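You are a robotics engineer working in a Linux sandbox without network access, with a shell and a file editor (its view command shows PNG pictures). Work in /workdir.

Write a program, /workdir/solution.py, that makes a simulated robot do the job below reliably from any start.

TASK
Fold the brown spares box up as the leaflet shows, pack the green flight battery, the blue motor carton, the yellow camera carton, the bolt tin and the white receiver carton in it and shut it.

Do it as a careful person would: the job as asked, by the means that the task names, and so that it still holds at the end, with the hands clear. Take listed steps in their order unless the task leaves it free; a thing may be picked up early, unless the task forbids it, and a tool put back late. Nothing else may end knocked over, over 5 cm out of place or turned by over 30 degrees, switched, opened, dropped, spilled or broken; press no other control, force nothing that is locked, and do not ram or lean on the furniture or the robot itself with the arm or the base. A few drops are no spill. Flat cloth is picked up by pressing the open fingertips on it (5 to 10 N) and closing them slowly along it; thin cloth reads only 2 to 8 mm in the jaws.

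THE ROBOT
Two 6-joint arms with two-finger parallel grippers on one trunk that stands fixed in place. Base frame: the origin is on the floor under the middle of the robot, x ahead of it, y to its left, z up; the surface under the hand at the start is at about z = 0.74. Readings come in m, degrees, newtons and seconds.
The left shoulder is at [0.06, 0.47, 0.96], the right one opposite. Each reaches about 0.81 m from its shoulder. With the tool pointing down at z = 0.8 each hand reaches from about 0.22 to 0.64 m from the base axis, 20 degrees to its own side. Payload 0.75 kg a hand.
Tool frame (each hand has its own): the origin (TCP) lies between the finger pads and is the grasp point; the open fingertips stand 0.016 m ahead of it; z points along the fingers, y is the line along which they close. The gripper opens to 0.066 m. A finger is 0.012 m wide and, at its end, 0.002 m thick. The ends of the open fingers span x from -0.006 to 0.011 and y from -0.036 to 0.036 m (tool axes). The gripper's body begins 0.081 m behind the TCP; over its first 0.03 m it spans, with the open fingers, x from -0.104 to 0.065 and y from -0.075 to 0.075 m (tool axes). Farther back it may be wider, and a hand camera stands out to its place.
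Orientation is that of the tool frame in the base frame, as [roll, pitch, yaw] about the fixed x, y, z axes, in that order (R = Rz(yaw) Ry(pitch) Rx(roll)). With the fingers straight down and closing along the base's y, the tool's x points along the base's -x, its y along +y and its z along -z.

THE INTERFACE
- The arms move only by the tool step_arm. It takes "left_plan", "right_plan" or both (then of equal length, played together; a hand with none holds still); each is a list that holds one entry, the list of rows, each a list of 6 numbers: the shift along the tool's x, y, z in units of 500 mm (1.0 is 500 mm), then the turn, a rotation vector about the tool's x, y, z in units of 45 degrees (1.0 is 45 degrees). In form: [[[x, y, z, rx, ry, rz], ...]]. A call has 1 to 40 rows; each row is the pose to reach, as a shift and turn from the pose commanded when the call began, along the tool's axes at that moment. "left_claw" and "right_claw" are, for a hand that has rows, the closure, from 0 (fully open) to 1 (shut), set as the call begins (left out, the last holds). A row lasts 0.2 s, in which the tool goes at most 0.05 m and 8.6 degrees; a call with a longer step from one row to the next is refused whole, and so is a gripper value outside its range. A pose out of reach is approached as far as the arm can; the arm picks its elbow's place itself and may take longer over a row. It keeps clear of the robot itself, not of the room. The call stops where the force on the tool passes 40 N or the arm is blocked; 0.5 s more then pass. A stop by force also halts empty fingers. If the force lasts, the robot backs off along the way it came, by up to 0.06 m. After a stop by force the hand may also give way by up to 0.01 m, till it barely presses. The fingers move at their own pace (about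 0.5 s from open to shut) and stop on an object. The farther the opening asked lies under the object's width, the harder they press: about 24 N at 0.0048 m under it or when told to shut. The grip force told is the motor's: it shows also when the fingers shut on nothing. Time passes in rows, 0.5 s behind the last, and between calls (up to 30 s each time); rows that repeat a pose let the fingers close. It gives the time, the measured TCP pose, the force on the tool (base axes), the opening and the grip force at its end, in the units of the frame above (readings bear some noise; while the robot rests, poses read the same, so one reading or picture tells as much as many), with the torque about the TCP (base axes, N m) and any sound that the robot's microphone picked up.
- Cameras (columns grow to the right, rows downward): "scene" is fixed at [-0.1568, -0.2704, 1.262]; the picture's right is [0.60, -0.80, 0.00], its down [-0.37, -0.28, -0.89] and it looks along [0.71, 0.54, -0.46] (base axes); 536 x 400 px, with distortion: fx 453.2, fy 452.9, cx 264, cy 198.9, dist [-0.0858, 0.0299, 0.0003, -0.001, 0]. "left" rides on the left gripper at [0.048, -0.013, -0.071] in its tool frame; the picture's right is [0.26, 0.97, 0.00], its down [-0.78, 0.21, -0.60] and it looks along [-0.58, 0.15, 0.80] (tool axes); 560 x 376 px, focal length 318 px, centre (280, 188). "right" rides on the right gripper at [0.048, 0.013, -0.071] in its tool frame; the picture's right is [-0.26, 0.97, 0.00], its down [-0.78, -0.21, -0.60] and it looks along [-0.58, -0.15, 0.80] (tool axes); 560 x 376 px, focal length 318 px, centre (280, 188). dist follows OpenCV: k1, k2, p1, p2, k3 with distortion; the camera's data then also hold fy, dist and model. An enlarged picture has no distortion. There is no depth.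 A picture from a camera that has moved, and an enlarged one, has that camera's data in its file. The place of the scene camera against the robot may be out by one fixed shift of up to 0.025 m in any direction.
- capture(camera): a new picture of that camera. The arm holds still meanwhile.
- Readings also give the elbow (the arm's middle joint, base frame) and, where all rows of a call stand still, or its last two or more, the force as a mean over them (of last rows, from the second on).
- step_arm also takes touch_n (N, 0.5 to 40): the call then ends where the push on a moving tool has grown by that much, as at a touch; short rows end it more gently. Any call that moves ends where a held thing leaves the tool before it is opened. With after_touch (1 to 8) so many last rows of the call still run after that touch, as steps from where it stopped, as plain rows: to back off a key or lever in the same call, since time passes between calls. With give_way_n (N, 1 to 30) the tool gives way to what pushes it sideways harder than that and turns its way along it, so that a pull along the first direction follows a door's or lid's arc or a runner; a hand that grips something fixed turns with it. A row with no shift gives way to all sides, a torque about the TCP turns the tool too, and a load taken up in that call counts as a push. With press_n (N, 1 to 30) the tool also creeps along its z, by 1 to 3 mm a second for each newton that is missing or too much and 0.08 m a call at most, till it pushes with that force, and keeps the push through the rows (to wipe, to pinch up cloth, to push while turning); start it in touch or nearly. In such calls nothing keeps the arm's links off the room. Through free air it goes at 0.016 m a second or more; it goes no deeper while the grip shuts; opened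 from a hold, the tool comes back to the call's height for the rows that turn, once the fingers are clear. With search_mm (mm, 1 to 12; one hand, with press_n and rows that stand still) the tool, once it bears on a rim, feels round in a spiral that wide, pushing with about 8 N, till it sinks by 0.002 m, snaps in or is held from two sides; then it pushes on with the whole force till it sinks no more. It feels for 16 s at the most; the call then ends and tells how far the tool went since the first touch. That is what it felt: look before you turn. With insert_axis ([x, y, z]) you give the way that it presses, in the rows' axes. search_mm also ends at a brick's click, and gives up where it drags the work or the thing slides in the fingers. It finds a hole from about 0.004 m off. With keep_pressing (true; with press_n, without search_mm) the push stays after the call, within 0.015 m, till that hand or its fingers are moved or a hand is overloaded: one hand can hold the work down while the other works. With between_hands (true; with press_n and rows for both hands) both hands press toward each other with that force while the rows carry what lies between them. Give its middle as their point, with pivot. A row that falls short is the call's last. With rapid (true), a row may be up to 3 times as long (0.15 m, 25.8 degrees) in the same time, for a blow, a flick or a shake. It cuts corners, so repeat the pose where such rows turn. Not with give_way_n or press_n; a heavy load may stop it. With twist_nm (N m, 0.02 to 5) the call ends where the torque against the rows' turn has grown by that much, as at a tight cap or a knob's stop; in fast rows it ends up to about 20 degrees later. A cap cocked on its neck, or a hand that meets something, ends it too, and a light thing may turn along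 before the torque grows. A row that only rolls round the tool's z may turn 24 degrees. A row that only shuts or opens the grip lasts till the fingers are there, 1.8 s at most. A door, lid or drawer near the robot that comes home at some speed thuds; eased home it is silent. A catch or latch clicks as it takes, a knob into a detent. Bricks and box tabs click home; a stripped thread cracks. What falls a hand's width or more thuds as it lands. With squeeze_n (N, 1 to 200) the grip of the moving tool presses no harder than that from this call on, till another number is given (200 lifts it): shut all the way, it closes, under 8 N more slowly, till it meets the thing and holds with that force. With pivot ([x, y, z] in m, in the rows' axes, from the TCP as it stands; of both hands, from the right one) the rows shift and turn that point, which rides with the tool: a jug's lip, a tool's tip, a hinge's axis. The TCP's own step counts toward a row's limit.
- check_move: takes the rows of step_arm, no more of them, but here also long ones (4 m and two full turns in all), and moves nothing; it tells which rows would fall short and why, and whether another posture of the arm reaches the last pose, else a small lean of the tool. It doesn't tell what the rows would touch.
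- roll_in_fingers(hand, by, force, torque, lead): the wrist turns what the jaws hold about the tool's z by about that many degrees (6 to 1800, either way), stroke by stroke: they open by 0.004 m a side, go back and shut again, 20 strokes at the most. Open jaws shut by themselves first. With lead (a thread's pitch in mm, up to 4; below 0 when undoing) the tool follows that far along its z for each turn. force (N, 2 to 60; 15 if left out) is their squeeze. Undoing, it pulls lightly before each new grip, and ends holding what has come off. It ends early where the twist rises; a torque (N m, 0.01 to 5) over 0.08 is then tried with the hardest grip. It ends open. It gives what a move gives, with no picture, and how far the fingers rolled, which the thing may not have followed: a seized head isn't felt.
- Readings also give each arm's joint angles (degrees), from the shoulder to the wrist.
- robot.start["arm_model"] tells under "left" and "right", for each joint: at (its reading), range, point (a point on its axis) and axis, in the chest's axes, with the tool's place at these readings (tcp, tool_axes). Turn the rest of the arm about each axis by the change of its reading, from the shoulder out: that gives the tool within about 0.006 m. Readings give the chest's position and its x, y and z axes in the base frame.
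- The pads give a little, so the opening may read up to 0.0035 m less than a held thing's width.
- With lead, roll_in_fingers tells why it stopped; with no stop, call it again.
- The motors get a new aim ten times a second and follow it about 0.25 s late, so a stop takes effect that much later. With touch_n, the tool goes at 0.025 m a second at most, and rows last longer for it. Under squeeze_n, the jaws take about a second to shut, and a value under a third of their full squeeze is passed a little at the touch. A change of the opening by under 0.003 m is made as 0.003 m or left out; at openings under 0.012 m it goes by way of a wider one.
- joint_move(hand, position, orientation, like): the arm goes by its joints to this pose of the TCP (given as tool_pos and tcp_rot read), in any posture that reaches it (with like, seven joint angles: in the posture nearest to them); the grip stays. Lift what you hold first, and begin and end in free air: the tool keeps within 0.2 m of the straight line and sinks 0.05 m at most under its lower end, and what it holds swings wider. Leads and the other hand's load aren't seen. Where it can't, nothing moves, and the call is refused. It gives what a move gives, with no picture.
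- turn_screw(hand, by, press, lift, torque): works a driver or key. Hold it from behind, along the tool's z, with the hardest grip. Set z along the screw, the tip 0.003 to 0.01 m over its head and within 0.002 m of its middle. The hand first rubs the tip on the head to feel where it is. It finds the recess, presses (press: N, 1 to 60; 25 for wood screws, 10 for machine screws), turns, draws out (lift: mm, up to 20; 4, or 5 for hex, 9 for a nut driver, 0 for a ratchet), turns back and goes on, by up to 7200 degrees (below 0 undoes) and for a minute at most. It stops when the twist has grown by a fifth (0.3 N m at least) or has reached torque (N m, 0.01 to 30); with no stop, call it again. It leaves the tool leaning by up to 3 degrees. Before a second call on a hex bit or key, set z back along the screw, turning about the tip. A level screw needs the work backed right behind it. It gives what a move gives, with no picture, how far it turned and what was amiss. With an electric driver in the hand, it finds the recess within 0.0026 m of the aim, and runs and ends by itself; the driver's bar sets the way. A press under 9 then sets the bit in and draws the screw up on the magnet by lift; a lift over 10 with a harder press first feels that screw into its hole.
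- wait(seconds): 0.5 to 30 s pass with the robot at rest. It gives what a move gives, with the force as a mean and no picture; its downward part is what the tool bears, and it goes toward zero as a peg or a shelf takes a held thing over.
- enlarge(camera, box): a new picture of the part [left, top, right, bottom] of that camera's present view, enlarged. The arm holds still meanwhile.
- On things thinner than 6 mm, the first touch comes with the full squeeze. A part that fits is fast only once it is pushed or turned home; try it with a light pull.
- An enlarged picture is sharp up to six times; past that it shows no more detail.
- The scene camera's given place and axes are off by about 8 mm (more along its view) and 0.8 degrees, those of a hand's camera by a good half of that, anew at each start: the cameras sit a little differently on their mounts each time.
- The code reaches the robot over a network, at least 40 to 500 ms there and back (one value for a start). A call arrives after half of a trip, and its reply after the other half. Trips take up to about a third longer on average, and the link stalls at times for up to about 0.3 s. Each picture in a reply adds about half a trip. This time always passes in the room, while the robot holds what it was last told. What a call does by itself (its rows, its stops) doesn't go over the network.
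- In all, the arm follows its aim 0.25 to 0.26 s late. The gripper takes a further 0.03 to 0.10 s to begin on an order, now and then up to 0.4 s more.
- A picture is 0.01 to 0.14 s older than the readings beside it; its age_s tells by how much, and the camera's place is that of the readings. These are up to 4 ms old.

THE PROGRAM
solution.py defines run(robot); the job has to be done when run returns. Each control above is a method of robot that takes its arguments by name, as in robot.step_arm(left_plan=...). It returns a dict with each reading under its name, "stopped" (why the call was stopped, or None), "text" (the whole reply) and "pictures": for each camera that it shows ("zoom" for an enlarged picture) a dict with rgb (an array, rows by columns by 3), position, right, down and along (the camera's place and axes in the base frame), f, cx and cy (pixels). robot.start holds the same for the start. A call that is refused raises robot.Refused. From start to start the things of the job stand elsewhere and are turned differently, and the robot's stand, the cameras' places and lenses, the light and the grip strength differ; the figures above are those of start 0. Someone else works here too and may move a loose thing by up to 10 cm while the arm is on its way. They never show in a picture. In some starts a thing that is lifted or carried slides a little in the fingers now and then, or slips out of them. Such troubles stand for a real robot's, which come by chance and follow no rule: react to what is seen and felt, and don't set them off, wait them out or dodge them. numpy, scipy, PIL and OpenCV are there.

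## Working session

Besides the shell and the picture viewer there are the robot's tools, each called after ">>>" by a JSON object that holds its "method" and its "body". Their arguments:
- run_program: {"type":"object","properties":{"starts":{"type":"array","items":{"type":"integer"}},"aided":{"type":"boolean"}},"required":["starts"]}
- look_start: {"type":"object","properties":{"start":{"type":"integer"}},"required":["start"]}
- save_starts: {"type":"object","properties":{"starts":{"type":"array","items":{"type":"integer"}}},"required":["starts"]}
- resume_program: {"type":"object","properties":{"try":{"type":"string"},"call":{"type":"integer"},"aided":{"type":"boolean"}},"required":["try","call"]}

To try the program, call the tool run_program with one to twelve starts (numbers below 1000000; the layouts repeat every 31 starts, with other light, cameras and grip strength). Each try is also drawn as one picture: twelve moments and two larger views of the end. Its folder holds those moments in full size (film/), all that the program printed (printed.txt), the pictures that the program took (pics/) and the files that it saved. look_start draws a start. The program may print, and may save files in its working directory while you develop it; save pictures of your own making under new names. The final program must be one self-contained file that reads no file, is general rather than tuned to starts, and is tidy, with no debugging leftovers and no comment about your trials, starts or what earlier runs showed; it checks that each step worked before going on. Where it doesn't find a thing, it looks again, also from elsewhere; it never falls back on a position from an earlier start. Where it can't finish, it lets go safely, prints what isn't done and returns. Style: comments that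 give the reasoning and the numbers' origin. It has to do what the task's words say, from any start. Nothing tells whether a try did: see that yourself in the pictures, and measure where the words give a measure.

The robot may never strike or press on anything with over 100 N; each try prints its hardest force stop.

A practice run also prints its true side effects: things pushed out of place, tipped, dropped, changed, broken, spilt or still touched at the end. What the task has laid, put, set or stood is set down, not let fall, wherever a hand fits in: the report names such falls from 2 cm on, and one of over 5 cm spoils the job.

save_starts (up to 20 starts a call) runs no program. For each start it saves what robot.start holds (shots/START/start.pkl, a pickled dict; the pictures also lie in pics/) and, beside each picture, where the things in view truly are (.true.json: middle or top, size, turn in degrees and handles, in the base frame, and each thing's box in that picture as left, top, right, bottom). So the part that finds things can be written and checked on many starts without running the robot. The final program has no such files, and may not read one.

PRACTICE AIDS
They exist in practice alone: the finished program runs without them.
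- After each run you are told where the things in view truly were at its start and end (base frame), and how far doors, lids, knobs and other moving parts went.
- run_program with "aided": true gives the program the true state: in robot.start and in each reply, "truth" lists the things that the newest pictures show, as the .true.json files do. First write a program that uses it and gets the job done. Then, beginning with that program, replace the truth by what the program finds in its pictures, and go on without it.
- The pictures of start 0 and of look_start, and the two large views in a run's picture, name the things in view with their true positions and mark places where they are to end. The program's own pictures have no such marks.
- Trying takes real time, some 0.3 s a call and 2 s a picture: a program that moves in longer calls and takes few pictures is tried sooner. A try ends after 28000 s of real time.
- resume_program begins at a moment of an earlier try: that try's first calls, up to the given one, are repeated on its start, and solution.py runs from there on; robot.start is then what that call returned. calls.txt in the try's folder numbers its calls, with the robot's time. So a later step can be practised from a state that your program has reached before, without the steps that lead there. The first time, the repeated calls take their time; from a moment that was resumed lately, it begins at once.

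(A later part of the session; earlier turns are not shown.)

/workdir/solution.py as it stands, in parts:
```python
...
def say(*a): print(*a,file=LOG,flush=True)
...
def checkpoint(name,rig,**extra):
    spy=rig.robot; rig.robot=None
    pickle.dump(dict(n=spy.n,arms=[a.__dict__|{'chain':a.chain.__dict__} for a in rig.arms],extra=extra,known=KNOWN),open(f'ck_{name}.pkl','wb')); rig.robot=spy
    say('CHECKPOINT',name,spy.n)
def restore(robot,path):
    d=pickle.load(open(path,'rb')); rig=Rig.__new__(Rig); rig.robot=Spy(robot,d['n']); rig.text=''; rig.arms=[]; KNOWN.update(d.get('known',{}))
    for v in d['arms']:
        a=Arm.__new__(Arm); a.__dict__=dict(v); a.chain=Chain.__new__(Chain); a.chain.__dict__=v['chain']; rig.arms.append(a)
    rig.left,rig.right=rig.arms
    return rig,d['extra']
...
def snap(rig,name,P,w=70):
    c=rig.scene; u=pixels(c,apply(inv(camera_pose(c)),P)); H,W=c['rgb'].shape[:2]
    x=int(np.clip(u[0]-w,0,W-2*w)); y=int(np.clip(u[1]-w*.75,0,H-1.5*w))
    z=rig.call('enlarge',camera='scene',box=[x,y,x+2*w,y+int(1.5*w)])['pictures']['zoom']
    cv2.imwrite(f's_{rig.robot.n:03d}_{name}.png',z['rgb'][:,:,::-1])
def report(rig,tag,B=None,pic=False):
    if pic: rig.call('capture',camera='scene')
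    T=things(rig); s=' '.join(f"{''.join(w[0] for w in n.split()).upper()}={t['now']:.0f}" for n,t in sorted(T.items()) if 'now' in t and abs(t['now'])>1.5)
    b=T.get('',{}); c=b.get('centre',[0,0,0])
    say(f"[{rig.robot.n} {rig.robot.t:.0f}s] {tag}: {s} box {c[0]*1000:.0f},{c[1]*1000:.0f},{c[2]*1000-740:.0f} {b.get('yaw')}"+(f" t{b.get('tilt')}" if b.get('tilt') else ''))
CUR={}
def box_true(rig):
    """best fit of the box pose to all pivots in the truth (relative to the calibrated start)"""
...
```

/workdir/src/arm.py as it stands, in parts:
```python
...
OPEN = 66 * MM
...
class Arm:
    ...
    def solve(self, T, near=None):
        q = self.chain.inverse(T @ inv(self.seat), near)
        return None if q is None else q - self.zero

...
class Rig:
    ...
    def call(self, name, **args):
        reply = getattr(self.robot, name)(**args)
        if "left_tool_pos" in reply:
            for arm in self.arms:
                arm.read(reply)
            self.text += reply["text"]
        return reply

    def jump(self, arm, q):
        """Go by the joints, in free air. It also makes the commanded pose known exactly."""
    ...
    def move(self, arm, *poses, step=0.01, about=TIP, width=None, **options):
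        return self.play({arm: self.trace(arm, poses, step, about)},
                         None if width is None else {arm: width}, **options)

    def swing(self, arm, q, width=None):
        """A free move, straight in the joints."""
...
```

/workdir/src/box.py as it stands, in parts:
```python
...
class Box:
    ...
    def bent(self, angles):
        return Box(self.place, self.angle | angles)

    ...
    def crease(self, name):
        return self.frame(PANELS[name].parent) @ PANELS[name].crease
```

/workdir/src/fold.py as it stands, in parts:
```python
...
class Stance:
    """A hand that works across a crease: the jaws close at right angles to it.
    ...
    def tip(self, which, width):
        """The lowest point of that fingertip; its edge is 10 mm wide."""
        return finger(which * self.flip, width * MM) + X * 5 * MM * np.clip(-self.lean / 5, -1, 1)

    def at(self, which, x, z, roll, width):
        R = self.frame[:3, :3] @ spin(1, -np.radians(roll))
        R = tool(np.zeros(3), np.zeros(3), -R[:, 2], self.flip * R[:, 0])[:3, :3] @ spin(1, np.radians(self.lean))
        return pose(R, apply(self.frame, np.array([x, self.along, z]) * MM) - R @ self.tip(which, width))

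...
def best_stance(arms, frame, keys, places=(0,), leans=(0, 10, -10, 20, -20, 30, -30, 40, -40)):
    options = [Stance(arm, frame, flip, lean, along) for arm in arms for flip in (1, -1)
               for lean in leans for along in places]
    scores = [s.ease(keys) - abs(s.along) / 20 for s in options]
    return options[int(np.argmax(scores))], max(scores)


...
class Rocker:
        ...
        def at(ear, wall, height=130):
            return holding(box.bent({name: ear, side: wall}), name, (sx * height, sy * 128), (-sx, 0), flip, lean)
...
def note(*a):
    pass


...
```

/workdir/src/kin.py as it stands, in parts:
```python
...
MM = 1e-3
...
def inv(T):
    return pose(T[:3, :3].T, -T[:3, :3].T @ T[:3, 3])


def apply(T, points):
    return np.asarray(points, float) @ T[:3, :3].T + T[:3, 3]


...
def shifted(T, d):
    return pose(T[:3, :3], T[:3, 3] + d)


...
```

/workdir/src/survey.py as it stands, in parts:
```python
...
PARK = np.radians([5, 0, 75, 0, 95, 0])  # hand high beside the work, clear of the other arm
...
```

```bash
cd /workdir && cat src/see.py src/survey.py src/pack.py src/shut.py
```

```text
from arm import *
# ---------------------------------------------------------------- pictures

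def pixels(shot, points):
    """Columns and rows of points given in the camera's axes."""
    z = np.maximum(points[..., 2], 1e-3)
    x, y = points[..., 0] / z, points[..., 1] / z
    if "dist" in shot:
        k1, k2, p1, p2, k3 = shot["dist"]
        r2 = np.minimum(x * x + y * y, 1.5)
        s = 1 + k1 * r2 + k2 * r2 ** 2 + k3 * r2 ** 3
        x, y = x * s + 2 * p1 * x * y + p2 * (r2 + 2 * x * x), y * s + p1 * (r2 + 2 * y * y) + 2 * p2 * x * y
    return np.stack([shot["f"] * x + shot["cx"], shot.get("fy", shot["f"]) * y + shot["cy"]], -1) - 0.5


def sample(image, uv):
    uv = uv.astype(np.float32)
    return cv2.remap(image, uv[..., 0], uv[..., 1], cv2.INTER_LINEAR, borderMode=cv2.BORDER_REPLICATE)


def in_view(shot, uv, rim=3):
    h, w = shot["rgb"].shape[:2]
    return (uv[..., 0] > rim) & (uv[..., 0] < w - 1 - rim) & (uv[..., 1] > rim) & (uv[..., 1] < h - 1 - rim)


def layers(shot):
    """Brightness and brownness. Card is far redder than blue under any lamp; the table, the
    walls and the robot are grey. The 60 keeps the grain of dark places down."""
    if "light" not in shot:
        rgb = shot["rgb"].astype(np.float32)
        shot["light"] = rgb.sum(2)
        shot["brown"] = (rgb[..., 0] - rgb[..., 2]) / (shot["light"] + 60)
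    return shot["light"], shot["brown"]


def normals(shot, view, points, along, outward):
    """Pixels of edge points and the edges' normals in the picture, pointing outward."""
    uv = pixels(shot, apply(view, points))
    t = pixels(shot, apply(view, points + along * MM)) - uv
    n = np.c_[t[:, 1], -t[:, 0]] / (np.linalg.norm(t, axis=1)[:, None] + 1e-9)
    out = pixels(shot, apply(view, points + outward * MM)) - uv
    return uv, n * np.sign((n * out).sum(1))[:, None]


def steepest_fall(image, uv, n, reach):
    """Where, within 'reach' pixels along each normal, the image falls most over 3 pixels."""
    k = np.arange(-reach - 2, reach + 2.1, 0.5)
    lines = uv[:, None] + k[None, :, None] * n[:, None]
    side = np.c_[n[:, 1], -n[:, 0]][:, None]
    values = sum(sample(image, lines + side * d) for d in (-1.5, 0, 1.5)) / 3
    fall = cv2.GaussianBlur(values[:, :-6] - values[:, 6:], (5, 1), 0)
    i, r = fall[:, 1:-1].argmax(1) + 1, np.arange(len(uv))
    a, b, c = fall[r, i - 1], fall[r, i], fall[r, i + 1]
    offset = k[i + 3] + np.clip(0.25 * (a - c) / np.minimum(a - 2 * b + c, -1e-6), -0.5, 0.5)
    return uv + offset[:, None] * n, b


class Edges:
    """Points of a model's edges and where a picture shows them."""

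    def __init__(self, shot, points, n, hits, keep):
        self.shot, self.points, self.n, self.hits = shot, points[keep], n[keep], hits[keep]

    def misfit(self, view):
        return ((pixels(self.shot, apply(view, self.points)) - self.hits) * self.n).sum(1)


def finger_edges(shot, view, reach):
    """The outline of the two open fingertips, dark against what lies behind."""
    points, along, outward = [], [], []
    for k in (-1, 1):
        for a, b, out in (((9.0, 35.2, 14), (13.0, 43.8, -6), (1, 0, 0)),
                          ((7.1, 33, 16), (0.1, 33, 16), (0, -1, 0)),
                          ((-2.1, 33.2, 14), (-10.2, 35.4, -9), (0, -1, 0))):
            a, b, out = np.multiply([a, b, out], [1, k, 1])
            points += list(np.linspace(a, b, 8) * MM)
            along += [unit(b - a)] * 8
            outward += [out] * 8
    points = np.array(points)
    uv, n = normals(shot, view, points, np.array(along), np.array(outward, float))
    hits, rise = steepest_fall(-layers(shot)[0], uv, n, reach)
    return Edges(shot, points, n, hits, rise > 50)


# Half the outline of the flat blank (mm), from a rectified picture of it. Origin: the middle of
# the floor panel, on the table; y runs toward the lid.
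HALF = np.array([(36, -200), (38, -203), (69, -203), (71, -200), (90.8, -200), (94.3, -144), (100.3, -144),
                 (100.3, -148), (136.5, -148), (146, -128), (146, -89.2), (148, -89.2), (148, 89.2),
                 (146, 89.2), (146, 128), (136.5, 148), (100.3, 148), (93, 149.6), (101, 151.3), (109.5, 157),
                 (118, 167.5), (127, 182), (135, 197.5), (135, 293), (93, 309.6), (92.7, 316.7), (87, 317),
                 (76, 359.6)]) * MM
OUTLINE = np.vstack([HALF, HALF[::-1] * [-1, 1]])
CARD = 3 * MM


def rim_points(polygon, step=6 * MM):
    """Points along the sides of a polygon (counter-clockwise), with the sides' directions."""
    points, along = [], []
    for a, b in zip(polygon, np.roll(polygon, -1, 0)):
        length = np.linalg.norm(b - a)
        if length > 8 * MM:
            n = int(length / step)
            points += list(a + (np.arange(n)[:, None] + 0.5) / n * (b - a))
            along += [(b - a) / length] * n
    return np.pad(points, ((0, 0), (0, 1))), np.pad(along, ((0, 0), (0, 1)))


def card_edges(shot, view, points, along, outward, reach):
    """Where card gives way to something grey that is not a dark finger in front of it."""
    light, brown = layers(shot)
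    uv, n = normals(shot, view, points, along, outward)
    hits, fall = steepest_fall(brown, uv, n, reach)
    inner, outer = sample(light, hits[:, None] + np.array([-3, 3])[:, None] * n[:, None]).T
    keep = (fall > 0.05) & in_view(shot, hits) & (outer > 0.45 * inner) & (apply(view, points)[:, 2] > 0.03)
    return Edges(shot, points, n, hits, keep)


def blank_edges(shot, view, reach):
    points, along = rim_points(OUTLINE)
    outward = np.cross(along, Z)
    # Where the cut face is in view, the outline is its lower edge.
    points[:, 2] = np.where(((inv(view)[:3, 3] - points) * outward).sum(1) > 0, 0, CARD)
    return card_edges(shot, view, points, along, outward, reach)


def fit_view(find, shot, view, reaches, doubt=(0.05, 0.1)):
    """Refine the pose of a model in the camera's axes, in ever narrower searches. 'doubt' is
    how far (m, radians) it may go for the cost of one pixel."""
    for reach in reaches:
        edges = find(shot, view, reach)
        x = least_squares(lambda x: np.r_[edges.misfit(nudge(x) @ view), x / np.repeat(doubt, 3)],
                          np.zeros(6), loss="cauchy", f_scale=max(0.4, reach / 8), x_scale=0.01, max_nfev=25).x
        view = nudge(x) @ view
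    return view, find(shot, view, reaches[-1])


def on_table(x, y, heading, height):
    return pose(spin(2, heading), (x, y, height))


def calibrate(shots, blank):
    """Find each arm's zero errors and camera seat, and the blank's place, from pictures
    {arm: [shot]} that show the flat blank beyond the open fingers. Returns the blank's pose
    and the median misfit in pixels."""
    seen = {}
    for arm, series in shots.items():
        bright = dict(series[0], rgb=np.percentile([s["rgb"] for s in series], 75, axis=0))
        bright.pop("light", None)
        starts = [pose(p=(x, y, 0)) @ inv(arm.mount) for x in (-0.006, 0.006) for y in (-0.006, 0.006)]
        fits = [fit_view(finger_edges, bright, v, (20, 10, 5, 2), (0.01, 0.003)) for v in starts]
        tips = max(fits, key=lambda f: (np.abs(f[1].misfit(f[0])) < 0.7).sum())[1]
        views = []
        for shot in series:
            view, edges = fit_view(blank_edges, shot, inv(arm.true(shot["q"]) @ arm.mount) @ blank, (30, 20, 10, 5, 3))
            if (np.abs(edges.misfit(view)) < 0.7).sum() > 50:
                views.append(edges)
        seen[arm] = tips, views
    # The spreads are those of the robot's data sheet: wrist zeros 2 degrees, camera seat 4 mm and
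    # 0.4 degrees. A picture's own pose may be off by 0.7 mm and 0.12 degrees (play in the gears).
    spread = np.r_[np.radians([0.6, 0.6, 0.6, 2, 2, 2]), [4 * MM] * 3, np.radians([0.45] * 3), [1 * MM] * 3]
    play = np.r_[[0.7 * MM] * 3, np.radians([0.12] * 3)]
    base = np.r_[blank[:2, 3], np.arctan2(blank[1, 0], blank[0, 0]), blank[2, 3]]

    def whitened(edges, view):
        """The edges' own best view and the matrix that weighs a step from it."""
        fit = least_squares(lambda x: edges.misfit(nudge(x) @ view), np.zeros(6), loss="cauchy", f_scale=0.4, x_scale=0.01)
        info = fit.jac.T @ fit.jac / 0.6 ** 2 + np.eye(6)
        return nudge(fit.x) @ view, np.linalg.cholesky(np.linalg.inv(np.linalg.inv(info) + np.diag(play ** 2))).T

    measured = {arm: [(e.shot["q"], *whitened(e, inv(arm.true(e.shot["q"]) @ arm.mount) @ blank)) for e in views]
                for arm, (_, views) in seen.items()}

    def unpack(x):
        for i, arm in enumerate(seen):
            v = x[4 + 15 * i:19 + 15 * i] * spread
            arm.zero, arm.seat = v[:6], pose(p=v[12:])
            arm.mount = pose(p=v[6:9]) @ arm.told_mount @ nudge(np.r_[0, 0, 0, v[9:12]])
        return on_table(*(base + x[:4] * [0.03, 0.03, 0.1, 0.002]))

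    def misfit(x):
        B, out = unpack(x), [x]
        for arm, (tips, _) in seen.items():
            out.append(tips.misfit(inv(arm.mount)) / 1.0)
            for q, view, weight in measured[arm]:
                D = inv(arm.true(q) @ arm.mount) @ B @ inv(view)
                out.append(weight @ np.r_[D[:3, 3], rotvec(D[:3, :3])])
        return np.concatenate(out)

    fit = least_squares(misfit, np.zeros(4 + 15 * len(seen)), loss="soft_l1", f_scale=2)
    return unpack(fit.x), {arm: len(m) for arm, m in measured.items()}, np.sqrt(np.mean(fit.fun ** 2))
from see import *
# ---------------------------------------------------------------- looking round

PARK = np.radians([5, 0, 75, 0, 95, 0])  # hand high beside the work, clear of the other arm


def viewpoint(arm, eye, target, right):
    """The tool pose that puts the hand's camera at 'eye', looking at 'target'."""
    z = unit(target - eye)
    x = unit(right - z * np.dot(right, z))
    return pose(np.c_[x, np.cross(z, x), z], eye) @ inv(arm.mount)


def survey_poses(arm, blank, count=7):
    """Views of the blank that lie far apart in the joints, so that each zero error shows."""
    rng, found = np.random.default_rng(0), []
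    rim = apply(blank, rim_points(OUTLINE)[0])
    for _ in range(1500):
        target = apply(blank, [0, rng.uniform(-0.05, 0.22), 0])
        eye = target + rng.uniform([-0.2, -0.35, 0.2], [0.1, 0.35, 0.34])
        T = viewpoint(arm, eye, target, rot(Z, rng.uniform(0, 360)) @ X)
        q = arm.solve(T)
        if (arm.margin(q) > 8 and abs(q[3]) < 1.2 and T[2, 2] < -0.55 and T[2, 3] > blank[2, 3] + 0.13
                and 0.29 < T[0, 3] < 0.52 and apply(T, [-0.11, 0, -0.1])[0] < 0.6):
            p = apply(inv(T @ arm.mount), rim)
            # The fingers hide the picture's lower corners.
            clear = (p[:, 2] > 0) & (np.abs(p[:, 0]) < 0.8 * p[:, 2]) & (np.abs(p[:, 1]) < 0.55 * p[:, 2])
            clear &= (p[:, 1] < -0.2 * p[:, 2]) | (np.abs(p[:, 0]) < 0.35 * p[:, 2])
            found.append((clear.sum(), q))
    found = [q for _, q in sorted(found, key=lambda f: -f[0])[:max(2 * count, len(found) // 2)]]
    chosen = found[:1]
    while len(chosen) < min(count, len(found)):
        chosen.append(max(found, key=lambda q: min(np.linalg.norm((q - c) * [2, 2, 1, 1.5, 1.5, 0.7]) for c in chosen)))
    return sorted(chosen, key=lambda q: q[5])


def survey(rig, blank):
    shots = {}
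    for arm in rig.arms:
        rig.jump(arm, PARK)
    for arm in rig.arms:
        shots[arm] = []
        for q in survey_poses(arm, blank):
            rig.swing(arm, q)
            shots[arm].append(rig.look(arm))
        rig.swing(arm, PARK)
    return calibrate(shots, blank)
from fold import *
# ---------------------------------------------------------------- packing

def hand_points(width):
    """Points on the hand's skin (tool axes), about 7 mm apart on the fingers."""
    points = []
    for d in range(0, 85, 7):
        inner, outer = width / MM / 2 + 0.095 * d, width / MM / 2 + min(1.3 + 0.43 * d, 30)
        xs = np.linspace(max(-1.4 - 0.35 * d, -28), 8.6 + 0.2 * d, 2 + d // 14)
        points += [(x, k * y, 16 - d) for x in xs for y in (inner, outer) for k in (-1, 1)]
    for xs, half, z in (((-22, 0, 22), 77, -74), ((48, 65), 35, -62), ((-104, -80, -55), 25, -94)):  # rail, cameras
        points += [(x, y, z - dz) for x in xs for y in np.linspace(-half, half, 9) for dz in (0, 30)]
    return np.array(points) * MM


class Block:
    """Something box-shaped that stands on its 'place'."""

    def __init__(self, place, size):
        self.place, self.size = place, np.array(size, float)

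    def distance(self, points):
        d = np.abs(apply(inv(self.place), points) - self.size * Z / 2) - self.size / 2
        return np.linalg.norm(np.maximum(d, 0), axis=-1) + np.minimum(d.max(-1), 0)


def panel_blocks(box):
    blocks = []
    for name, panel in PANELS.items():
        low, high = panel.outline.min(0), panel.outline.max(0)
        blocks.append(Block(box.frame(name) @ pose(p=np.r_[(low + high) / 2, 0]), np.r_[high - low, CARD]))
    return blocks


def room(T, width, blocks, table):
    """How far the hand keeps from the blocks, and all but its tips from the table."""
    points = apply(T, hand_points(width))
    return min([b.distance(points).min() for b in blocks] + [points[24:, 2].min() - table])


# Length, width and height (mm) as the pictures show them, and the place in the box: two rows that
# leave room for the open fingers, the wings and the flap.
GOODS = {
    "green flight battery": ((75, 34, 29), (-32, -37)),
    "blue motor carton": ((44, 44, 27), (46, -33)),
    "yellow camera carton": ((50, 36, 26), (-54, 40)),
    "bolt tin": ((45, 45, 20), (6, 36)),
    "white receiver carton": ((42, 30, 20), (59, 38)),
}


class Grip:
    """Jaws on a thing: 'turn' 0 closes across its width, and 'lean' tips the hand about the jaws' line."""

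    def __init__(self, size, turn, lean):
        R = spin(2, np.radians(turn))
        self.width = size[0] if turn % 180 == 90 else size[1]
        self.pose = tool(TIP, Z * max(size[2] - 17 * MM, 7 * MM), R @ spin(1, np.radians(lean)) @ -Z, R @ Y)
        self.lean, self.turn = lean, turn


def grips(size, is_round=False):
    turns = range(0, 360, 30) if is_round else range(0, 360, 90 if size[0] < 53 * MM else 180)
    return [Grip(size, turn, lean) for turn in turns for lean in (0, 10, -10, 20, -20, 30, -30, 40, -40)]


def grip_ease(arm, grip, place, blocks, table, spare):
    T = place @ grip.pose
    score = min(ease(arm, [T, shifted(T, Z * 0.05)]), 10)
    if score > -5:
        score += min(room(T, grip.width + spare, blocks, table) / MM, 6) * 3
    return score - abs(grip.lean) / 5


def pick(rig, arm, grip, place, height):
    T = place @ grip.pose
    over = shifted(T, Z * (height - place[2, 3]))
    rig.swing(arm, arm.solve(over), width=min(grip.width + 22 * MM, OPEN))
    rig.move(arm, shifted(T, Z * 0.03), T, step=0.02)
    rig.grip(arm, 0, rows=4, squeeze_n=14)
    rig.move(arm, over, step=0.02, rest=0)


def put(rig, arm, grip, place, height):
    T = place @ grip.pose
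    over = shifted(T, Z * (height - place[2, 3]))
    rig.swing(arm, arm.solve(over))
    rig.move(arm, shifted(T, Z * 0.008), step=0.02)
    rig.move(arm, shifted(T, -Z * 0.001), step=0.005)
    rig.grip(arm, grip.width + 12 * MM, rows=2, squeeze_n=200)
    rig.move(arm, over, step=0.025, rest=0)
from pack import *
# ---------------------------------------------------------------- shutting

def on_lid(box, st, wall, lid, behind, out=0.0):
    """The point of the lid's outer face that lies 'behind' mm from the flap's crease, as the stance counts."""
    p = apply(box.bent({"back wall": wall, "lid": lid}).frame("lid"), np.array([0, 315.5 - behind, -out]) * MM)
    return apply(inv(st.frame), p)[::2] / MM


def sweep_keys(box, st, last):
    wall, lid = box.angle["back wall"], box.angle["lid"]
    keys = []
    for a in np.linspace(wall, 90 - lid, 6):
        roll = 12 * (90 - lid - a) / (90 - lid - wall)
        x, z = on_lid(box, st, a, lid, -1.5)
        keys.append((st.INNER, x + 24 * np.sin(np.radians(roll)), z - 24 * np.cos(np.radians(roll)), roll, 66))
    keys += [(st.INNER, *on_lid(box, st, 91, a, 23), 0, 66) for a in np.linspace(lid + 5, last, 9)]
    first = keys[0]
    return [(st.INNER, first[1] - 18, first[2] + 70, 12, 66), (st.INNER, first[1] - 6, first[2], 12, 66)] + keys
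```

```bash
cd /workdir && cat exp/dev.py exp/e35.py exp/e36.py b l build.py parts.txt; cat src/blank.py
```

```text
from survey import *
import pickle, sys, time
np.set_printoptions(precision=1,suppress=True,linewidth=200)
LOG=open('log.txt','w')
def say(*a): print(*a,file=LOG,flush=True)
KNOWN={}
class Spy:
    def __init__(s,robot,n=0): s.r=robot; s.n=n; s.start=robot.start; s.Refused=robot.Refused; s.last=robot.start; s.t=0; s.truth=robot.start.get('truth')
    def __getattr__(s,name):
        def f(**k):
            s.n+=1; r=getattr(s.r,name)(**k); s.last=r; s.t=r.get('time',s.t); s.truth=r.get('truth',s.truth); s.fresh={t['name'] for t in s.truth or []}; KNOWN.update({t['name'].replace('brown spares box','').strip():t for t in s.truth or []})
            if r.get('stopped'): say('   STOP',s.n,r['stopped'][11:70])
            for l in r['text'].split('\n'):
                if any(w in l for w in ('sound','click','thud','heard','short','slid')): say('   TXT',s.n,l[:200])
            return r
        return f
def checkpoint(name,rig,**extra):
    spy=rig.robot; rig.robot=None
    pickle.dump(dict(n=spy.n,arms=[a.__dict__|{'chain':a.chain.__dict__} for a in rig.arms],extra=extra,known=KNOWN),open(f'ck_{name}.pkl','wb')); rig.robot=spy
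    say('CHECKPOINT',name,spy.n)
def restore(robot,path):
    d=pickle.load(open(path,'rb')); rig=Rig.__new__(Rig); rig.robot=Spy(robot,d['n']); rig.text=''; rig.arms=[]; KNOWN.update(d.get('known',{}))
    for v in d['arms']:
        a=Arm.__new__(Arm); a.__dict__=dict(v); a.chain=Chain.__new__(Chain); a.chain.__dict__=v['chain']; rig.arms.append(a)
    rig.left,rig.right=rig.arms
    return rig,d['extra']
def things(rig): return {t['name'].replace('brown spares box','').strip():t for t in rig.robot.truth or []}
def known(**k):
    for n,v in k.items(): KNOWN.setdefault(n.replace('_',' '),{'now':v})
def true_box(rig):
    b=things(rig)['']; return on_table(*b['centre'][:2],np.radians(b['yaw']),0.74)
def snap(rig,name,P,w=70):
    c=rig.scene; u=pixels(c,apply(inv(camera_pose(c)),P)); H,W=c['rgb'].shape[:2]
    x=int(np.clip(u[0]-w,0,W-2*w)); y=int(np.clip(u[1]-w*.75,0,H-1.5*w))
    z=rig.call('enlarge',camera='scene',box=[x,y,x+2*w,y+int(1.5*w)])['pictures']['zoom']
    cv2.imwrite(f's_{rig.robot.n:03d}_{name}.png',z['rgb'][:,:,::-1])
def report(rig,tag,B=None,pic=False):
    if pic: rig.call('capture',camera='scene')
    T=things(rig); s=' '.join(f"{''.join(w[0] for w in n.split()).upper()}={t['now']:.0f}" for n,t in sorted(T.items()) if 'now' in t and abs(t['now'])>1.5)
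    b=T.get('',{}); c=b.get('centre',[0,0,0])
    say(f"[{rig.robot.n} {rig.robot.t:.0f}s] {tag}: {s} box {c[0]*1000:.0f},{c[1]*1000:.0f},{c[2]*1000-740:.0f} {b.get('yaw')}"+(f" t{b.get('tilt')}" if b.get('tilt') else ''))
CUR={}
def box_true(rig):
    """best fit of the box pose to all pivots in the truth (relative to the calibrated start)"""
    T=things(rig); ang={k:v['now'] for k,v in KNOWN.items() if k in PANELS and 'now' in v}; b=KNOWN['']
    B=on_table(*b['centre'][:2],np.radians(b['yaw']),0.74); pts=[(np.zeros(3),np.array(b['centre']))]
    for k,v in T.items():
        if k in PANELS and 'pivot' in v and k in PIV:
            p=PANELS[k].parent
            if p=='floor' or all(a in ang and abs(ang[a])<3 for a in ([p] if p!='lid' else ['lid','back wall'])): pts.append((np.array(PIV[k])*MM,np.array(v['pivot'])))
    f=lambda x: np.r_[np.concatenate([(apply(on_table(*x,0.74),np.r_[p[:2],0])-q)[:2] for p,q in pts]),(x[2]-np.radians(b['yaw']))*.05]
    x=least_squares(f,[*b['centre'][:2],np.radians(b['yaw'])]).x
    return Box(CUR.get('corr',np.eye(4))@on_table(*x,0.74),ang)
PIV={'right side':(96.5,0),'left side':(-96.5,0),'back wall':(0,91.5),'front wall':(0,-91.5),'lid':(0,142.5),'lid flap':(0,315.5),'right lid wing':(92,229),'left lid wing':(-92,229),'wall top':(0,-142.6)}
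def crease_true(rig,name):
    B=Box(box_true(rig).place)
    return B.crease(name)@pose(p=(-.003,0,0)) if name=='inner wall' else B.crease(name)
def ang(rig,name):
    T=things(rig); return round(sum(T.get(n,{}).get('now',np.nan) for n in ([name] if name!='inner wall' else [name,'wall top'])),1)
def note(rig,st,tag):
    if isinstance(st,Arm):
        report(rig,f"   {tag} w={st.width*1000:.1f} err={(st.now-st.goal)[:3,3]*1000} tip={apply(inv(box_true(rig).place)@st.now,TIP)*1000}"); return
    name=CUR['name']; d=apply(inv(st.frame),crease_true(rig,name)[:3,3])*1000; a=st.arm
    CUR.setdefault('trail',[]).append(ang(rig,name))
    print(file=DET,flush=True,end=f"\n{rig.robot.n} {rig.robot.t:.0f}s {tag}: a={ang(rig,name)} in={st.where(-1)-[d[0],0]} out={st.where(1)-[d[0],0]} w={a.width*1000:.1f} g={rig.robot.last.get(a.side+'_grip_force')} F={(st.frame[:3,:3].T@a.force)[::2].round()} mv={d[0]:.0f} "+' '.join(f"{t['now']:.0f}" for n,t in sorted(things(rig).items()) if 'ear' in n))

DET=open('detail.txt','w')
def trail(rig,tag): report(rig,f"{tag} {CUR.pop('trail',[])}")
KEYS=[(-1,-10,0,0,66),(-1,-10,0,44,50),(-1,-10,70,0,66)]
def crease_it(rig,name,length,goal,most,leans=(0,5,-5,10,-10,15,-15,20,-20),arms=None):
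    CUR['name']=name; rig.call('capture',camera='scene')
    st,e=best_stance(arms or [rig.left],crease_true(rig,name),KEYS,leans=leans); say('==',name,st.flip,st.lean,round(e)); L=st.arm
    rig.swing(L,L.solve(st.at(-1,-10,90,0,66)),width=OPEN); rig.look(L); fails=0
    for i in range(CUR.get('ops',5)):
        st.frame=crease_true(rig,name); a=ang(rig,name)
        if a>goal: break
        try:
            if a<5: peel(rig,st,length)
            else: bend(rig,st,length,a,most if a>62 else min(most,136))
        except Stopped:
            note(rig,st,'stopped'); rig.grip(L,OPEN,rows=1,squeeze_n=200); rig.move(L,shifted(L.now,Z*.03))
        rig.look(L); trail(rig,name); fails+=ang(rig,name)<a+5
        if fails>1: raise SystemExit
    rig.move(L,st.at(-1,-10,90,0,66))
def item_true(name):
    t=KNOWN[name]; return Block(CUR['corr']@on_table(*t['centre'][:2],np.radians(t['yaw']),t['foot_top_z'][0]),np.array(GOODS[name][0])*MM)
def irep(rig,name):
    t=KNOWN[name]; p=apply(inv(CUR['corr']),[0,0,0]); b=box_true(rig).place; q=apply(inv(b),item_true(name).place[:3,3])*1000
    say(f"[{rig.robot.n} {rig.robot.t:.0f}s] {name}: {t['centre']} yaw {t['yaw']} tilt {t.get('tilt')} in box {q}")
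from dev import *
def run(robot):
    rig,x=restore(robot,'/workdir/runs/059_start6/ck_p.pkl'); CUR['corr']=x['corr']; rig.scene=x['scene']; L,R=rig.arms
    rig.call('capture',camera='scene'); box=box_true(rig); fr=box.crease('front wall')
    keys=sweep_keys(box,Stance(L,fr,1,0),90)
    st,e=best_stance([L],fr,keys,leans=(0,10,-10)); say(e,st.flip,st.lean)
    rig.swing(L,L.solve(st.at(*keys[0])),width=OPEN); rig.move(L,st.at(*keys[1]),step=.02); rig.call('capture',camera='scene')
    for i,k in enumerate(keys[2:]):
        rig.move(L,st.at(*k),step=.012,rest=0); note(rig,L,f'{i}')
        if i in (9,11,14): snap(rig,'c',box.place[:3,3]+[0,0,.06],90)
    rig.move(L,shifted(L.goal,Z*.02),shifted(L.goal,Z*.17),step=.02); report(rig,'closed',pic=True); snap(rig,'end',box.place[:3,3]+[0,0,.06],90)
from dev import *
def run(robot):
    rig,x=restore(robot,'/workdir/runs/055_start6/ck_b.pkl'); CUR['corr']=x['corr']; rig.scene=x['scene']; L,R=rig.arms
    rig.call('capture',camera='scene')
    for A in (R,):
      for y in (0.1,0.0,-0.1,-.2):
        for lean,az in ((0,0),(40,0),(40,50),(40,90)):
            out=rot(Z,az)@X; res=[]
            for xx in (.40,.36,.32,.28,.24,.20):
                T=tool(TIP,np.array([xx,y,.755]),rot(np.cross(out,Z),lean)@-Z,np.cross(Z,out)); q=A.solve(T)
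                if A.margin(q)<0: res.append('x'); continue
                D=inv(A.command)@A.chain.forward(q)
                r=robot.check_move(right_plan=[[np.r_[D[:3,3]/.5,np.degrees(rotvec(D[:3,:3]))/45].tolist()]]); rig.robot.n+=1
                res.append('B' if 'body' in r['text'] else 'o' if 'short' in r['text'] else '.')
                if 'shown' not in CUR and 'body' in r['text']: CUR['shown']=1; say({k:v for k,v in r.items() if k!='pictures'})
            say(y,lean,az,''.join(res))
    st=take_front(rig,L,box_true(rig),on_table(.41,.44,np.pi,.74)); let_go(rig,st); report(rig,'moved',pic=True)
    crease_it(rig,'right lid wing',43,80,160)
    crease_it(rig,'left lid wing',43,80,160,leans=(0,10,-10,20,-20)); checkpoint('w2',rig,**x)
    crease_it(rig,'lid flap',44,35,175,leans=(0,10,-10,20,-20,30,-30)); checkpoint('fl',rig,**x)
    rig.call('capture',camera='scene'); raise_back(rig,L,box_true(rig)); report(rig,'raised',pic=True); checkpoint('k',rig,**x)
    rig.look(R); tz=(CUR['corr']@on_table(.4,0,0,.74))[2,3]
    for name,(size,spot) in GOODS.items():
        box=box_true(rig); it=item_true(name); others=[item_true(n) for n in GOODS if n!=name]+panel_blocks(box); rnd=name=='bolt tin'
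        goal=box.place@on_table(spot[0]*MM,spot[1]*MM,np.pi/2*(name[0]=='w'),CARD)
        G=grips(it.size,rnd); a=[grip_ease(R,g,it.place,others,tz,.02) for g in G]; c=[grip_ease(L,g,goal,others,tz,.012) for g in G]
        best=None
        for yaw in range(0,360,30):
            mid=on_table(.37,.01,np.radians(yaw),tz)
            i=max((min(a[k],grip_ease(R,g,mid,others,tz,.012))-30*(apply(mid@g.pose,-Z*.2)[0]<.3),k) for k,g in enumerate(G) if a[k]>max(a)-6)
            j=max((min(c[k],grip_ease(L,g,mid,others,tz,.02)),k) for k,g in enumerate(G) if c[k]>max(c)-6)
            s=min(i[0],j[0])+.1*(i[0]+j[0])
            if best is None or s>best[0]: best=(s,mid,G[i[1]],G[j[1]],yaw,i[0],j[0])
        s,mid,gr,gl,*info=best
        pick(rig,R,gr,shifted(it.place,Z*.003),tz+.055); put(rig,R,gr,shifted(mid,Z*.003),tz+.055); rig.swing(R,PARK)
        for _ in range(3):
            rig.call('capture',camera='scene'); now=item_true(name).place
            if rnd: now=pose(mid[:3,:3],now[:3,3])
            pick(rig,L,gl,now,tz+.18)
            if L.width>.02: break
        put(rig,L,gl,goal,tz+.18); rig.look(L); irep(rig,name)
    checkpoint('p',rig,**x)
#!/bin/bash
cd /workdir; python3 build.py src/kin.py src/arm.py src/see.py src/survey.py $(cat parts.txt 2>/dev/null) exp/dev.py "$@"; python3 -c "import ast;ast.parse(open('solution.py').read())"
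#!/bin/bash
cd /workdir; rm -f m0.png; d=$(ls -d runs/* | tail -1); echo $d; cat $d/log.txt | sed 's/np.float64//g; s/  */ /g' | cut -c1-${W:-300}; ls $d/s_*.png >/dev/null 2>&1 && python3 sheet.py ${1:-4} ${2:-380} $d/s_*.png
import sys,re
# usage: build.py part1.py part2.py ... -> solution.py
out=[]
for f in sys.argv[1:]:
    t=open(f).read()
    t=re.sub(r'(?m)^from \w+ import \*.*\n','',t)
    out.append(t)
open('/workdir/solution.py','w').write('\n\n'.join(out))
src/box.py src/fold.py src/pack.py src/shut.py
from kin import *
import cv2
HALF = np.array([(0,-200),(36,-200),(38,-203),(69,-203),(71,-200),(90.8,-200),(94.3,-144),(98.3,-144),(100.3,-144),(100.3,-148),(136.5,-148),(146,-128),(146,-89.2),(148,-89.2),
  (148,89.2),(146,89.2),(146,128),(136.5,148),(100.3,148),(93,149.6),(101,151.3),(109.5,157),(118,167.5),(127,182),(135,197.5),(135,293),(93,309.6),(92.7,316.7),(87,317),(76,359.6),(0,359.6)])/1000
OUT = np.vstack([HALF[1:-1], HALF[-2:0:-1]*[-1,1]])
def outline_samples(poly, step=0.006, minlen=0.008):
    P=[];N=[];I=[]
    for i,(a,b) in enumerate(zip(poly,np.roll(poly,-1,0))):
        L=np.linalg.norm(b-a)
        if L<minlen: continue
        n=max(1,int(L/step)); t=(np.arange(n)+.5)/n; d=(b-a)/L
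        P+=list(a+t[:,None]*(b-a)); N+=[[d[1],-d[0]]]*n; I+=[i]*n
    return np.array(P),np.array(N),np.array(I)
def cam_pose(c):
    U,_,V=np.linalg.svd(np.c_[c['right'],c['down'],c['along']])
    return pose(U@V,c['position'])
def pix(c,X):
    z=np.maximum(X[...,2],1e-3); x=X[...,0]/z; y=X[...,1]/z
    if 'dist' in c:
        k1,k2,p1,p2,k3=c['dist']; r2=np.minimum(x*x+y*y,1.5); s=1+k1*r2+k2*r2*r2+k3*r2**3
        x,y=x*s+2*p1*x*y+p2*(r2+2*x*x), y*s+p1*(r2+2*y*y)+2*p2*x*y
    return np.stack([c['f']*x+c['cx']-0.5,c.get('fy',c['f'])*y+c['cy']-0.5],-1)
def sample(img,uv):
    uv=uv.astype(np.float32)
    return cv2.remap(img,uv[...,0],uv[...,1],cv2.INTER_LINEAR,borderMode=cv2.BORDER_REPLICATE)
def delta(x):
    return pose(Rot.from_rotvec(x[3:6]).as_matrix(),x[:3])
def edge_hits(c,X,P,N,reach):
    rgb=c['rgb'].astype(np.float32); s=rgb.sum(2)
    brown=(rgb[...,0]-rgb[...,2])/(s+60)
    eye=inv(X)[:3,3]
    z=np.where(((eye[:2]-P)*N).sum(1)>0,0.0,0.003)
    P3=np.c_[P,z]; T3=np.c_[-N[:,1],N[:,0],0*z]
    uv=pix(c,apply(X,P3)); t=pix(c,apply(X,P3+T3*1e-3))-uv; o=pix(c,apply(X,P3+np.c_[N,0*z]*1e-3))-uv
    t/=np.linalg.norm(t,axis=1)[:,None]+1e-9; n=np.c_[t[:,1],-t[:,0]]; n*=np.sign((n*o).sum(1))[:,None]
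    k=np.arange(-reach-3,reach+3.1,0.5)
    G=uv[:,None]+k[None,:,None]*n[:,None]
    b=sum(sample(brown,G+t[:,None]*d) for d in (-1.5,0,1.5))/3; L=sample(s,G)
    g=(b[:,:-6]-b[:,6:]); g=cv2.GaussianBlur(g,(5,1),0)
    i=np.clip(g[:,3:-3].argmax(1)+3,1,g.shape[1]-2); r=np.arange(len(i))
    a0,a1,a2=g[r,i-1],g[r,i],g[r,i+1]; off=k[i+3]+0.5*np.clip(0.5*(a0-a2)/np.minimum(a0-2*a1+a2,-1e-6),-1,1)
    hit=uv+off[:,None]*n
    H,W=s.shape
    ok=(a1>0.05)&(hit[:,0]>3)&(hit[:,0]<W-4)&(hit[:,1]>3)&(hit[:,1]<H-4)&(apply(X,P3)[:,2]>0.03)
    ok&=L[r,np.minimum(i+9,len(k)-1)]>0.45*L[r,np.maximum(i-3,0)]
    return P3,n,hit,ok
def fit_flat(c,X,poly=OUT):
    from scipy.optimize import least_squares
    P,N,I=outline_samples(poly)
    for reach in (30,20,10,5,3):
        P3,n,hit,ok=edge_hits(c,X,P,N,reach)
        def f(x): return np.r_[((pix(c,apply(delta(x)@X,P3[ok]))-hit[ok])*n[ok]).sum(1),x[:3]*reach*3,x[3:]*reach]
        s=least_squares(f,np.zeros(6),loss='cauchy',f_scale=reach/8)
        X=delta(s.x)@X
    res=s.fun[:-6]
    return X,res,(P3[ok],n[ok],hit[ok],I[ok]),s
```

```bash
cd /workdir && tail -n 22 runs/061_start6/calls.txt | cut -c1-150; tail -n 12 runs/061_start6/log.txt; echo; cat runs/060_start6/log.txt | cut -c1-220; ls start0/pics
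```

```text
601 933.5 s step_arm
602 936.1 s step_arm
603 937.4 s step_arm
604 938.6 s step_arm
605 940.9 s step_arm
606 941.0 s capture
607 950.4 s step_arm
608 951.8 s step_arm
609 954.3 s step_arm
610 955.7 s step_arm
611 964.0 s step_arm
612 965.5 s step_arm
613 966.8 s step_arm
614 968.0 s step_arm
615 969.5 s step_arm
616 975.0 s step_arm
617 975.1 s capture
618 980.7 s step_arm
619 983.5 s step_arm
620 987.2 s step_arm
621 990.2 s step_arm
622 990.4 s capture
[528 735s] lid flap [21.7, 22.0, 56.2, 87.7, 42.2, 42.2, 42.2]: LBE=81 LLW=83 LS=89 LF=42 RBE=82 RLW=82 box 425,432,2 -178.0
CHECKPOINT fl 529
[533 746s]    held 3 [1, -10] w=8.6 err=[-0.6 -0.3 -1.4] tip=[ -4.2 -87.9  17. ]: FW=90 IW=97 LBE=81 LFE=90 LS=89 RBE=82 RS=89 WT=84 box 425,432,2 -178.0
[534 748s]    up w=8.6 err=[ 0.9 -0.   0.8] tip=[ -5.4 -70.4 109.8]: BW=14 FW=90 IW=97 LBE=81 LFE=90 LS=89 RBE=82 RS=89 WT=84 box 426,417,55 -177.0 t27
[535 750s]    up w=9.7 err=[ 1.3 -0.   0.4] tip=[ -5.8 -39.1 169. ]: BW=36 FW=90 IW=96 LBE=84 LFE=90 LS=89 RBE=84 RS=89 WT=84 box 427,377,89 -178.0 t52
[536 752s]    up w=9.4 err=[ 1.3 -0.5  0.7] tip=[ -6.3   8.6 185. ]: BW=80 FW=90 IW=96 LBE=89 LFE=90 LS=89 RBE=89 RS=89 WT=84 box 428,332,96 -177.0 t83
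[538 757s]    down w=8.6 err=[ 0.3  0.2 -1.2] tip=[ -4.1 -88.1  17.2]: BW=25 FW=90 IW=96 LBE=82 LFE=90 LS=89 RBE=82 RS=89 WT=84 box 425,433,2 -178.0
[541 759s] raised: BW=24 FW=90 IW=94 LBE=82 LFE=90 LS=89 RBE=82 RS=89 WT=85 box 425,433,1 -178.0
CHECKPOINT k 541
[564 819s] green flight battery: [0.455, 0.471, 0.757] yaw -178.0 tilt 0 in box [-31.  -37.3   3. ]
[585 880s] blue motor carton: [0.376, 0.465, 0.756] yaw -178.0 tilt 0 in box [ 48.2 -34.2   3. ]
[606 941s] yellow camera carton: [0.479, 0.395, 0.756] yaw -178.0 tilt 0 in box [-52.2  39.3   3. ]

20.0 1 0
[601 1084s]    0 w=65.9 err=[ 0.7 -0.9  1.5] tip=[  0.  255.9  89.4]: BW=24 LBE=82 LLW=82 LS=89 L=4 LF=100 RBE=82 RLW=82 RS=89 box 410,436,1 178.0
[602 1085s]    1 w=65.9 err=[ 1.1 -1.9  2.3] tip=[ -0.5 231.1 128.9]: BW=31 LBE=83 LLW=82 LS=89 L=9 LF=100 RBE=83 RLW=82 RS=89 box 410,436,1 178.0
[603 1087s]    2 w=65.9 err=[ 0.2 -1.   2.3] tip=[  0.3 196.6 161.1]: BW=44 LBE=86 LLW=82 LS=89 L=9 LF=100 RBE=86 RLW=82 RS=89 box 410,436,1 178.0
[604 1088s]    3 w=65.9 err=[ 0.8 -2.   1.5] tip=[ -0.5 157.7 184.6]: BW=56 LBE=87 LLW=82 LS=89 L=10 LF=100 RBE=87 RLW=82 RS=89 box 410,436,1 178.0
[605 1090s]    4 w=65.9 err=[ 0.9 -1.6  2.2] tip=[ -0.8 112.7 200.2]: BW=67 LBE=88 LLW=82 LS=89 L=12 LF=100 RBE=88 RLW=82 RS=89 box 410,436,1 178.0
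[606 1091s]    5 w=65.9 err=[ 0.7 -1.5  2.5] tip=[ -0.3  65.8 205.3]: BW=78 LBE=89 LLW=82 LS=89 L=14 LF=100 RBE=89 RLW=82 RS=89 box 410,436,1 178.0
[607 1092s]    6 w=65.9 err=[ 0.6 -2.2  2.8] tip=[ -0.4  35.4 203.2]: BW=86 LBE=89 LLW=82 LS=89 L=15 LF=100 RBE=89 RLW=82 WT=85 box 410,436,1 178.0
[608 1094s]    7 w=65.9 err=[ 1.  -1.5  2.3] tip=[ -0.9   9.  195.9]: BW=90 IW=94 LBE=90 LLW=82 LS=89 L=19 LF=100 RLW=82 WT=85 box 410,436,1 178.0
[609 1095s]    8 w=65.9 err=[ 0.5 -1.7  0.8] tip=[ -0.8 -14.2 183.5]: FW=89 IW=94 LLW=82 LS=89 L=29 LF=100 RLW=82 RS=89 WT=85 box 409,437,1 178.0
[610 1096s]    9 w=65.9 err=[ 0.7 -1.1  0.8] tip=[ -1.  -36.4 168.4]: FW=89 IW=94 LLW=82 LS=89 L=39 LF=100 RFE=90 RLW=82 WT=85 box 409,437,1 178.0
[612 1098s]    10 w=65.9 err=[ 1.4 -1.3  1.1] tip=[ -1.6 -54.6 149.9]: FW=89 IW=94 LLW=86 LS=89 L=49 LF=100 RFE=90 RLW=86 WT=85 box 409,437,1 178.0
[613 1099s]    11 w=65.9 err=[ 1.  -0.9  0.6] tip=[ -1.4 -69.9 127.8]: FW=90 IW=94 LLW=87 LS=89 L=59 LF=100 RFE=90 RLW=87 WT=85 box 409,437,1 178.0
[615 1100s]    12 w=65.9 err=[ 0.9 -0.5  0.4] tip=[ -1.3 -81.3 103.6]: FW=90 IW=94 LLW=87 LS=89 L=69 LF=100 RFE=90 RLW=87 WT=85 box 409,437,1 178.0
[616 1102s]    13 w=65.9 err=[ 1.2 -0.6  0.3] tip=[ -1.4 -88.   78. ]: FW=89 IW=94 LLW=88 LS=89 L=80 LF=100 RFE=90 RLW=88 WT=85 box 409,437,1 178.0
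[617 1103s]    14 w=65.9 err=[ 0.9 -0.4  1.1] tip=[ -1.2 -90.2  52.4]: FW=90 IW=94 LLW=88 LS=89 L=90 LF=100 RFE=90 RLW=88 WT=85 box 409,437,1 178.0
[620 1106s] closed: FW=90 IW=94 LLW=83 LS=89 L=44 LF=100 RFE=90 RLW=83 WT=85 box 409,437,1 178.0
000_left.json
000_left.png
000_right.json
000_right.png
000_scene.json
000_scene.png
```

```bash
cd /workdir && cat > src/shut.py <<'E'
from pack import *
# ---------------------------------------------------------------- shutting

def on_lid(box, st, wall, lid, along, flap=0.0):
    """The point of the outer face that lies 'along' mm beyond the flap's crease, as the stance counts."""
    frame = box.bent({"back wall": wall, "lid": lid, "lid flap": flap}).frame("lid flap" if along > 0 else "lid")
    return apply(inv(st.frame) @ frame, np.array([0, 315.5 + along, 0]) * MM)[::2] / MM


def sweep_keys(box, st):
    wall, lid = box.angle["back wall"], box.angle["lid"]
    keys = []
    for a in np.linspace(wall, 90 - lid, 6):
        roll = 12 * (90 - lid - a) / (90 - lid - wall)
        x, z = on_lid(box, st, a, lid, 0)
        keys.append((st.INNER, x + 22 * np.sin(np.radians(roll)), z - 22 * np.cos(np.radians(roll)), roll, 66))
    keys += [(st.INNER, *on_lid(box, st, 90, a, -19), roll, 66) for a, roll in ((10, 0), (20, 5), (30, 10), (40, 15), (50, 20), (57, 22))]
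    keys += [(st.INNER, *on_lid(box, st, 90, 59, -45), 19, 66)]
    first = keys[0]
    return [(st.INNER, first[1] - 30, first[2] + 90, 12, 66), (st.INNER, first[1] - 22, first[2], 12, 66)] + keys


def tuck_keys(box, st):
    keys = []
    for lid, flap in ((62, 55), (65, 70), (68, 85), (70, 100), (73, 105), (76, 103), (79.5, 100)):
        rear, front = on_lid(box, st, 90, lid, -45), on_lid(box, st, 90, lid, 25, flap)
        dx, dz = front - rear
        keys.append((st.INNER, *rear, np.degrees(np.arctan2(dz, dx)), min(np.hypot(dx, dz), 66)))
    return keys
E
cat > exp/e37.py <<'E'
from dev import *
def run(robot):
    rig,x=restore(robot,'/workdir/runs/061_start6/ck_k.pkl'); CUR['corr']=x['corr']; rig.scene=x['scene']; L,R=rig.arms; rig.robot.n=606
    rig.call('wait',seconds=.5); rig.jump(L,L.q); rig.jump(R,PARK)
    rig.call('capture',camera='scene'); box=box_true(rig); fr=box.crease('front wall'); st=Stance(L,fr,1,0)
    keys=sweep_keys(box,st); tuck=tuck_keys(box,st)
    st,e=best_stance([L],fr,keys+tuck,leans=(0,10,-10)); say(e,st.flip,st.lean)
    P=box.place[:3,3]+[0,0,.06]
    rig.swing(L,L.solve(st.at(*keys[0])),width=OPEN); rig.move(L,st.at(*keys[1]),step=.02); rig.call('capture',camera='scene')
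    for i,k in enumerate(keys[2:]):
        rig.move(L,st.at(*k),step=.012,rest=0); note(rig,L,f'{i}')
        if i in (0,9,12): snap(rig,'c',P,90)
    checkpoint('sw',rig,**x)
    for i,k in enumerate(tuck):
        rig.move(L,st.at(*k),step=.004,rest=0,width=k[4]*MM,squeeze_n=7,about=st.tip(-1,k[4])); note(rig,L,f't{i} {np.array(k[1:])}')
        if i in (3,6): snap(rig,'t',P,70)
    k=(-1,*k[1:3],3,66); rig.move(L,st.at(*k),step=.004,rest=0,width=OPEN,squeeze_n=200); note(rig,L,'open')
    for a in (83,86,89,90.5):
        rig.move(L,st.at(-1,*on_lid(box,st,90,a,-40),3,66),step=.004,rest=1); note(rig,L,f'p{a}')
    snap(rig,'p',P,70)
    rig.move(L,shifted(L.goal,Z*.02),shifted(L.goal,Z*.17),step=.02); report(rig,'closed',pic=True); snap(rig,'end',P,70)
    rig.call('wait',seconds=10); report(rig,'closed',pic=True)
E
./b exp/e37.py
```

```text
(no output)
```

>>> {"method": "resume_program", "body": {"try": "061_start6", "call": 606, "aided": true}}

```text
start 6: the program ran to its end; ended at 1001 s after 43 calls; force stops 1, the hardest at 40 N; side effects: none; picture: runs/062_start6/film.png
truly, at the start (base frame, m): brown spares box middle [0.454, 0.377, 0.741], turned 167.0 degrees; green flight battery middle [0.484, -0.095, 0.76], turned -89.0 degrees; brown spares box inside top [0.454, 0.375, 0.743], turned 167.0 degrees; blue motor carton middle [0.354, -0.08, 0.759], turned -88.0 degrees; yellow camera carton middle [0.419, -0.132, 0.759], turned -97.0 degrees; bolt tin middle [0.544, -0.144, 0.756], turned -92.0 degrees; white receiver carton middle [0.59, -0.081, 0.756], turned -98.0 degrees; picking board middle [0.469, -0.107, 0.743], turned -92.0 degrees; brown spares box back wall middle [0.428, 0.263, 0.741], turned to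 -0.0 degrees (shut 90.0, open 0.0); video goggles middle [0.414, -0.29, 0.766], turned -90.0 degrees; brown spares box lid flap middle [0.378, 0.049, 0.741], turned to 0.0 degrees (shut 90.0, open 0.0); brown spares box lid middle [0.402, 0.154, 0.741], turned to 0.0 degrees (shut 90.0, open 0.0); brown spares box right back ear middle [0.309, 0.291, 0.741], turned to 0.0 degrees (shut 90.0, open 0.0); brown spares box left back ear middle [0.547, 0.236, 0.741], turned to 0.0 degrees (shut 90.0, open 0.0); brown spares box right lid wing middle [0.293, 0.176, 0.741], turned to 0.0 degrees (shut 90.0, open 0.0); brown spares box left lid wing middle [0.511, 0.125, 0.741], turned to 0.0 degrees (shut 90.0, open 0.0)
truly, at the end (base frame, m): brown spares box middle [0.427, 0.418, 0.741], turned -177.0 degrees; green flight battery middle [0.456, 0.462, 0.757], turned -177.0 degrees; blue motor carton middle [0.378, 0.453, 0.756], turned -177.0 degrees; yellow camera carton middle [0.482, 0.381, 0.756], turned -177.0 degrees; bolt tin middle [0.544, -0.144, 0.756], turned -92.0 degrees; white receiver carton middle [0.59, -0.081, 0.756], turned -98.0 degrees; brown spares box lid flap middle [0.423, 0.499, 0.868], turned to 25.3 degrees (shut 90.0, open 0.0); brown spares box lid middle [0.428, 0.4, 0.83], turned to 69.5 degrees (shut 90.0, open 0.0); brown spares box wall top middle [0.423, 0.507, 0.793], turned to 84.8 degrees (shut 90.0, open 0.0); brown spares box left lid wing middle [0.52, 0.416, 0.814], turned to 87.3 degrees (shut 90.0, open 0.0); brown spares box inner wall middle [0.423, 0.503, 0.768], turned to 94.4 degrees (shut 90.0, open 0.0); brown spares box front wall middle [0.422, 0.51, 0.767], turned to 89.5 degrees (shut 90.0, open 0.0); brown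 spares box right lid wing middle [0.334, 0.407, 0.814], turned to 87.3 degrees (shut 90.0, open 0.0); brown spares box left front ear middle [0.49, 0.51, 0.767], turned to 89.6 degrees (shut 90.0, open 0.0); brown spares box left side middle [0.524, 0.423, 0.767], turned to 89.1 degrees (shut 90.0, open 0.0); brown spares box right side middle [0.33, 0.414, 0.767], turned to 89.1 degrees (shut 90.0, open 0.0)
truly, parts that move: brown spares box back wall turns from 90 (shut) to 0 (open) degrees: -0 at the start, -0.5 to 90.5 on the way, 84.6 at the end; brown spares box lid flap turns from 90 (shut) to 0 (open) degrees: 0 at the start, 0 to 87.7 on the way, 25.3 at the end; brown spares box lid turns from 90 (shut) to 0 (open) degrees: 0 at the start, -0.1 to 88.4 on the way, 69.5 at the end; brown spares box right back ear turns from 90 (shut) to 0 (open) degrees: 0 at the start, 0 to 89.3 on the way, 89.3 at the end; brown spares box left back ear turns from 90 (shut) to 0 (open) degrees: 0 at the start, 0 to 90 on the way, 90 at the end; brown spares box right lid wing turns from 90 (shut) to 0 (open) degrees: 0 at the start, 0 to 158.7 on the way, 87.3 at the end; brown spares box left lid wing turns from 90 (shut) to 0 (open) degrees: 0 at the start, 0 to 162.5 on the way, 87.3 at the end; brown spares box left side turns from 90 (shut) to 0 (open) degrees: 88.7 at the start, 88.7 to 89.1 on the way, 89.1 at the end
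```

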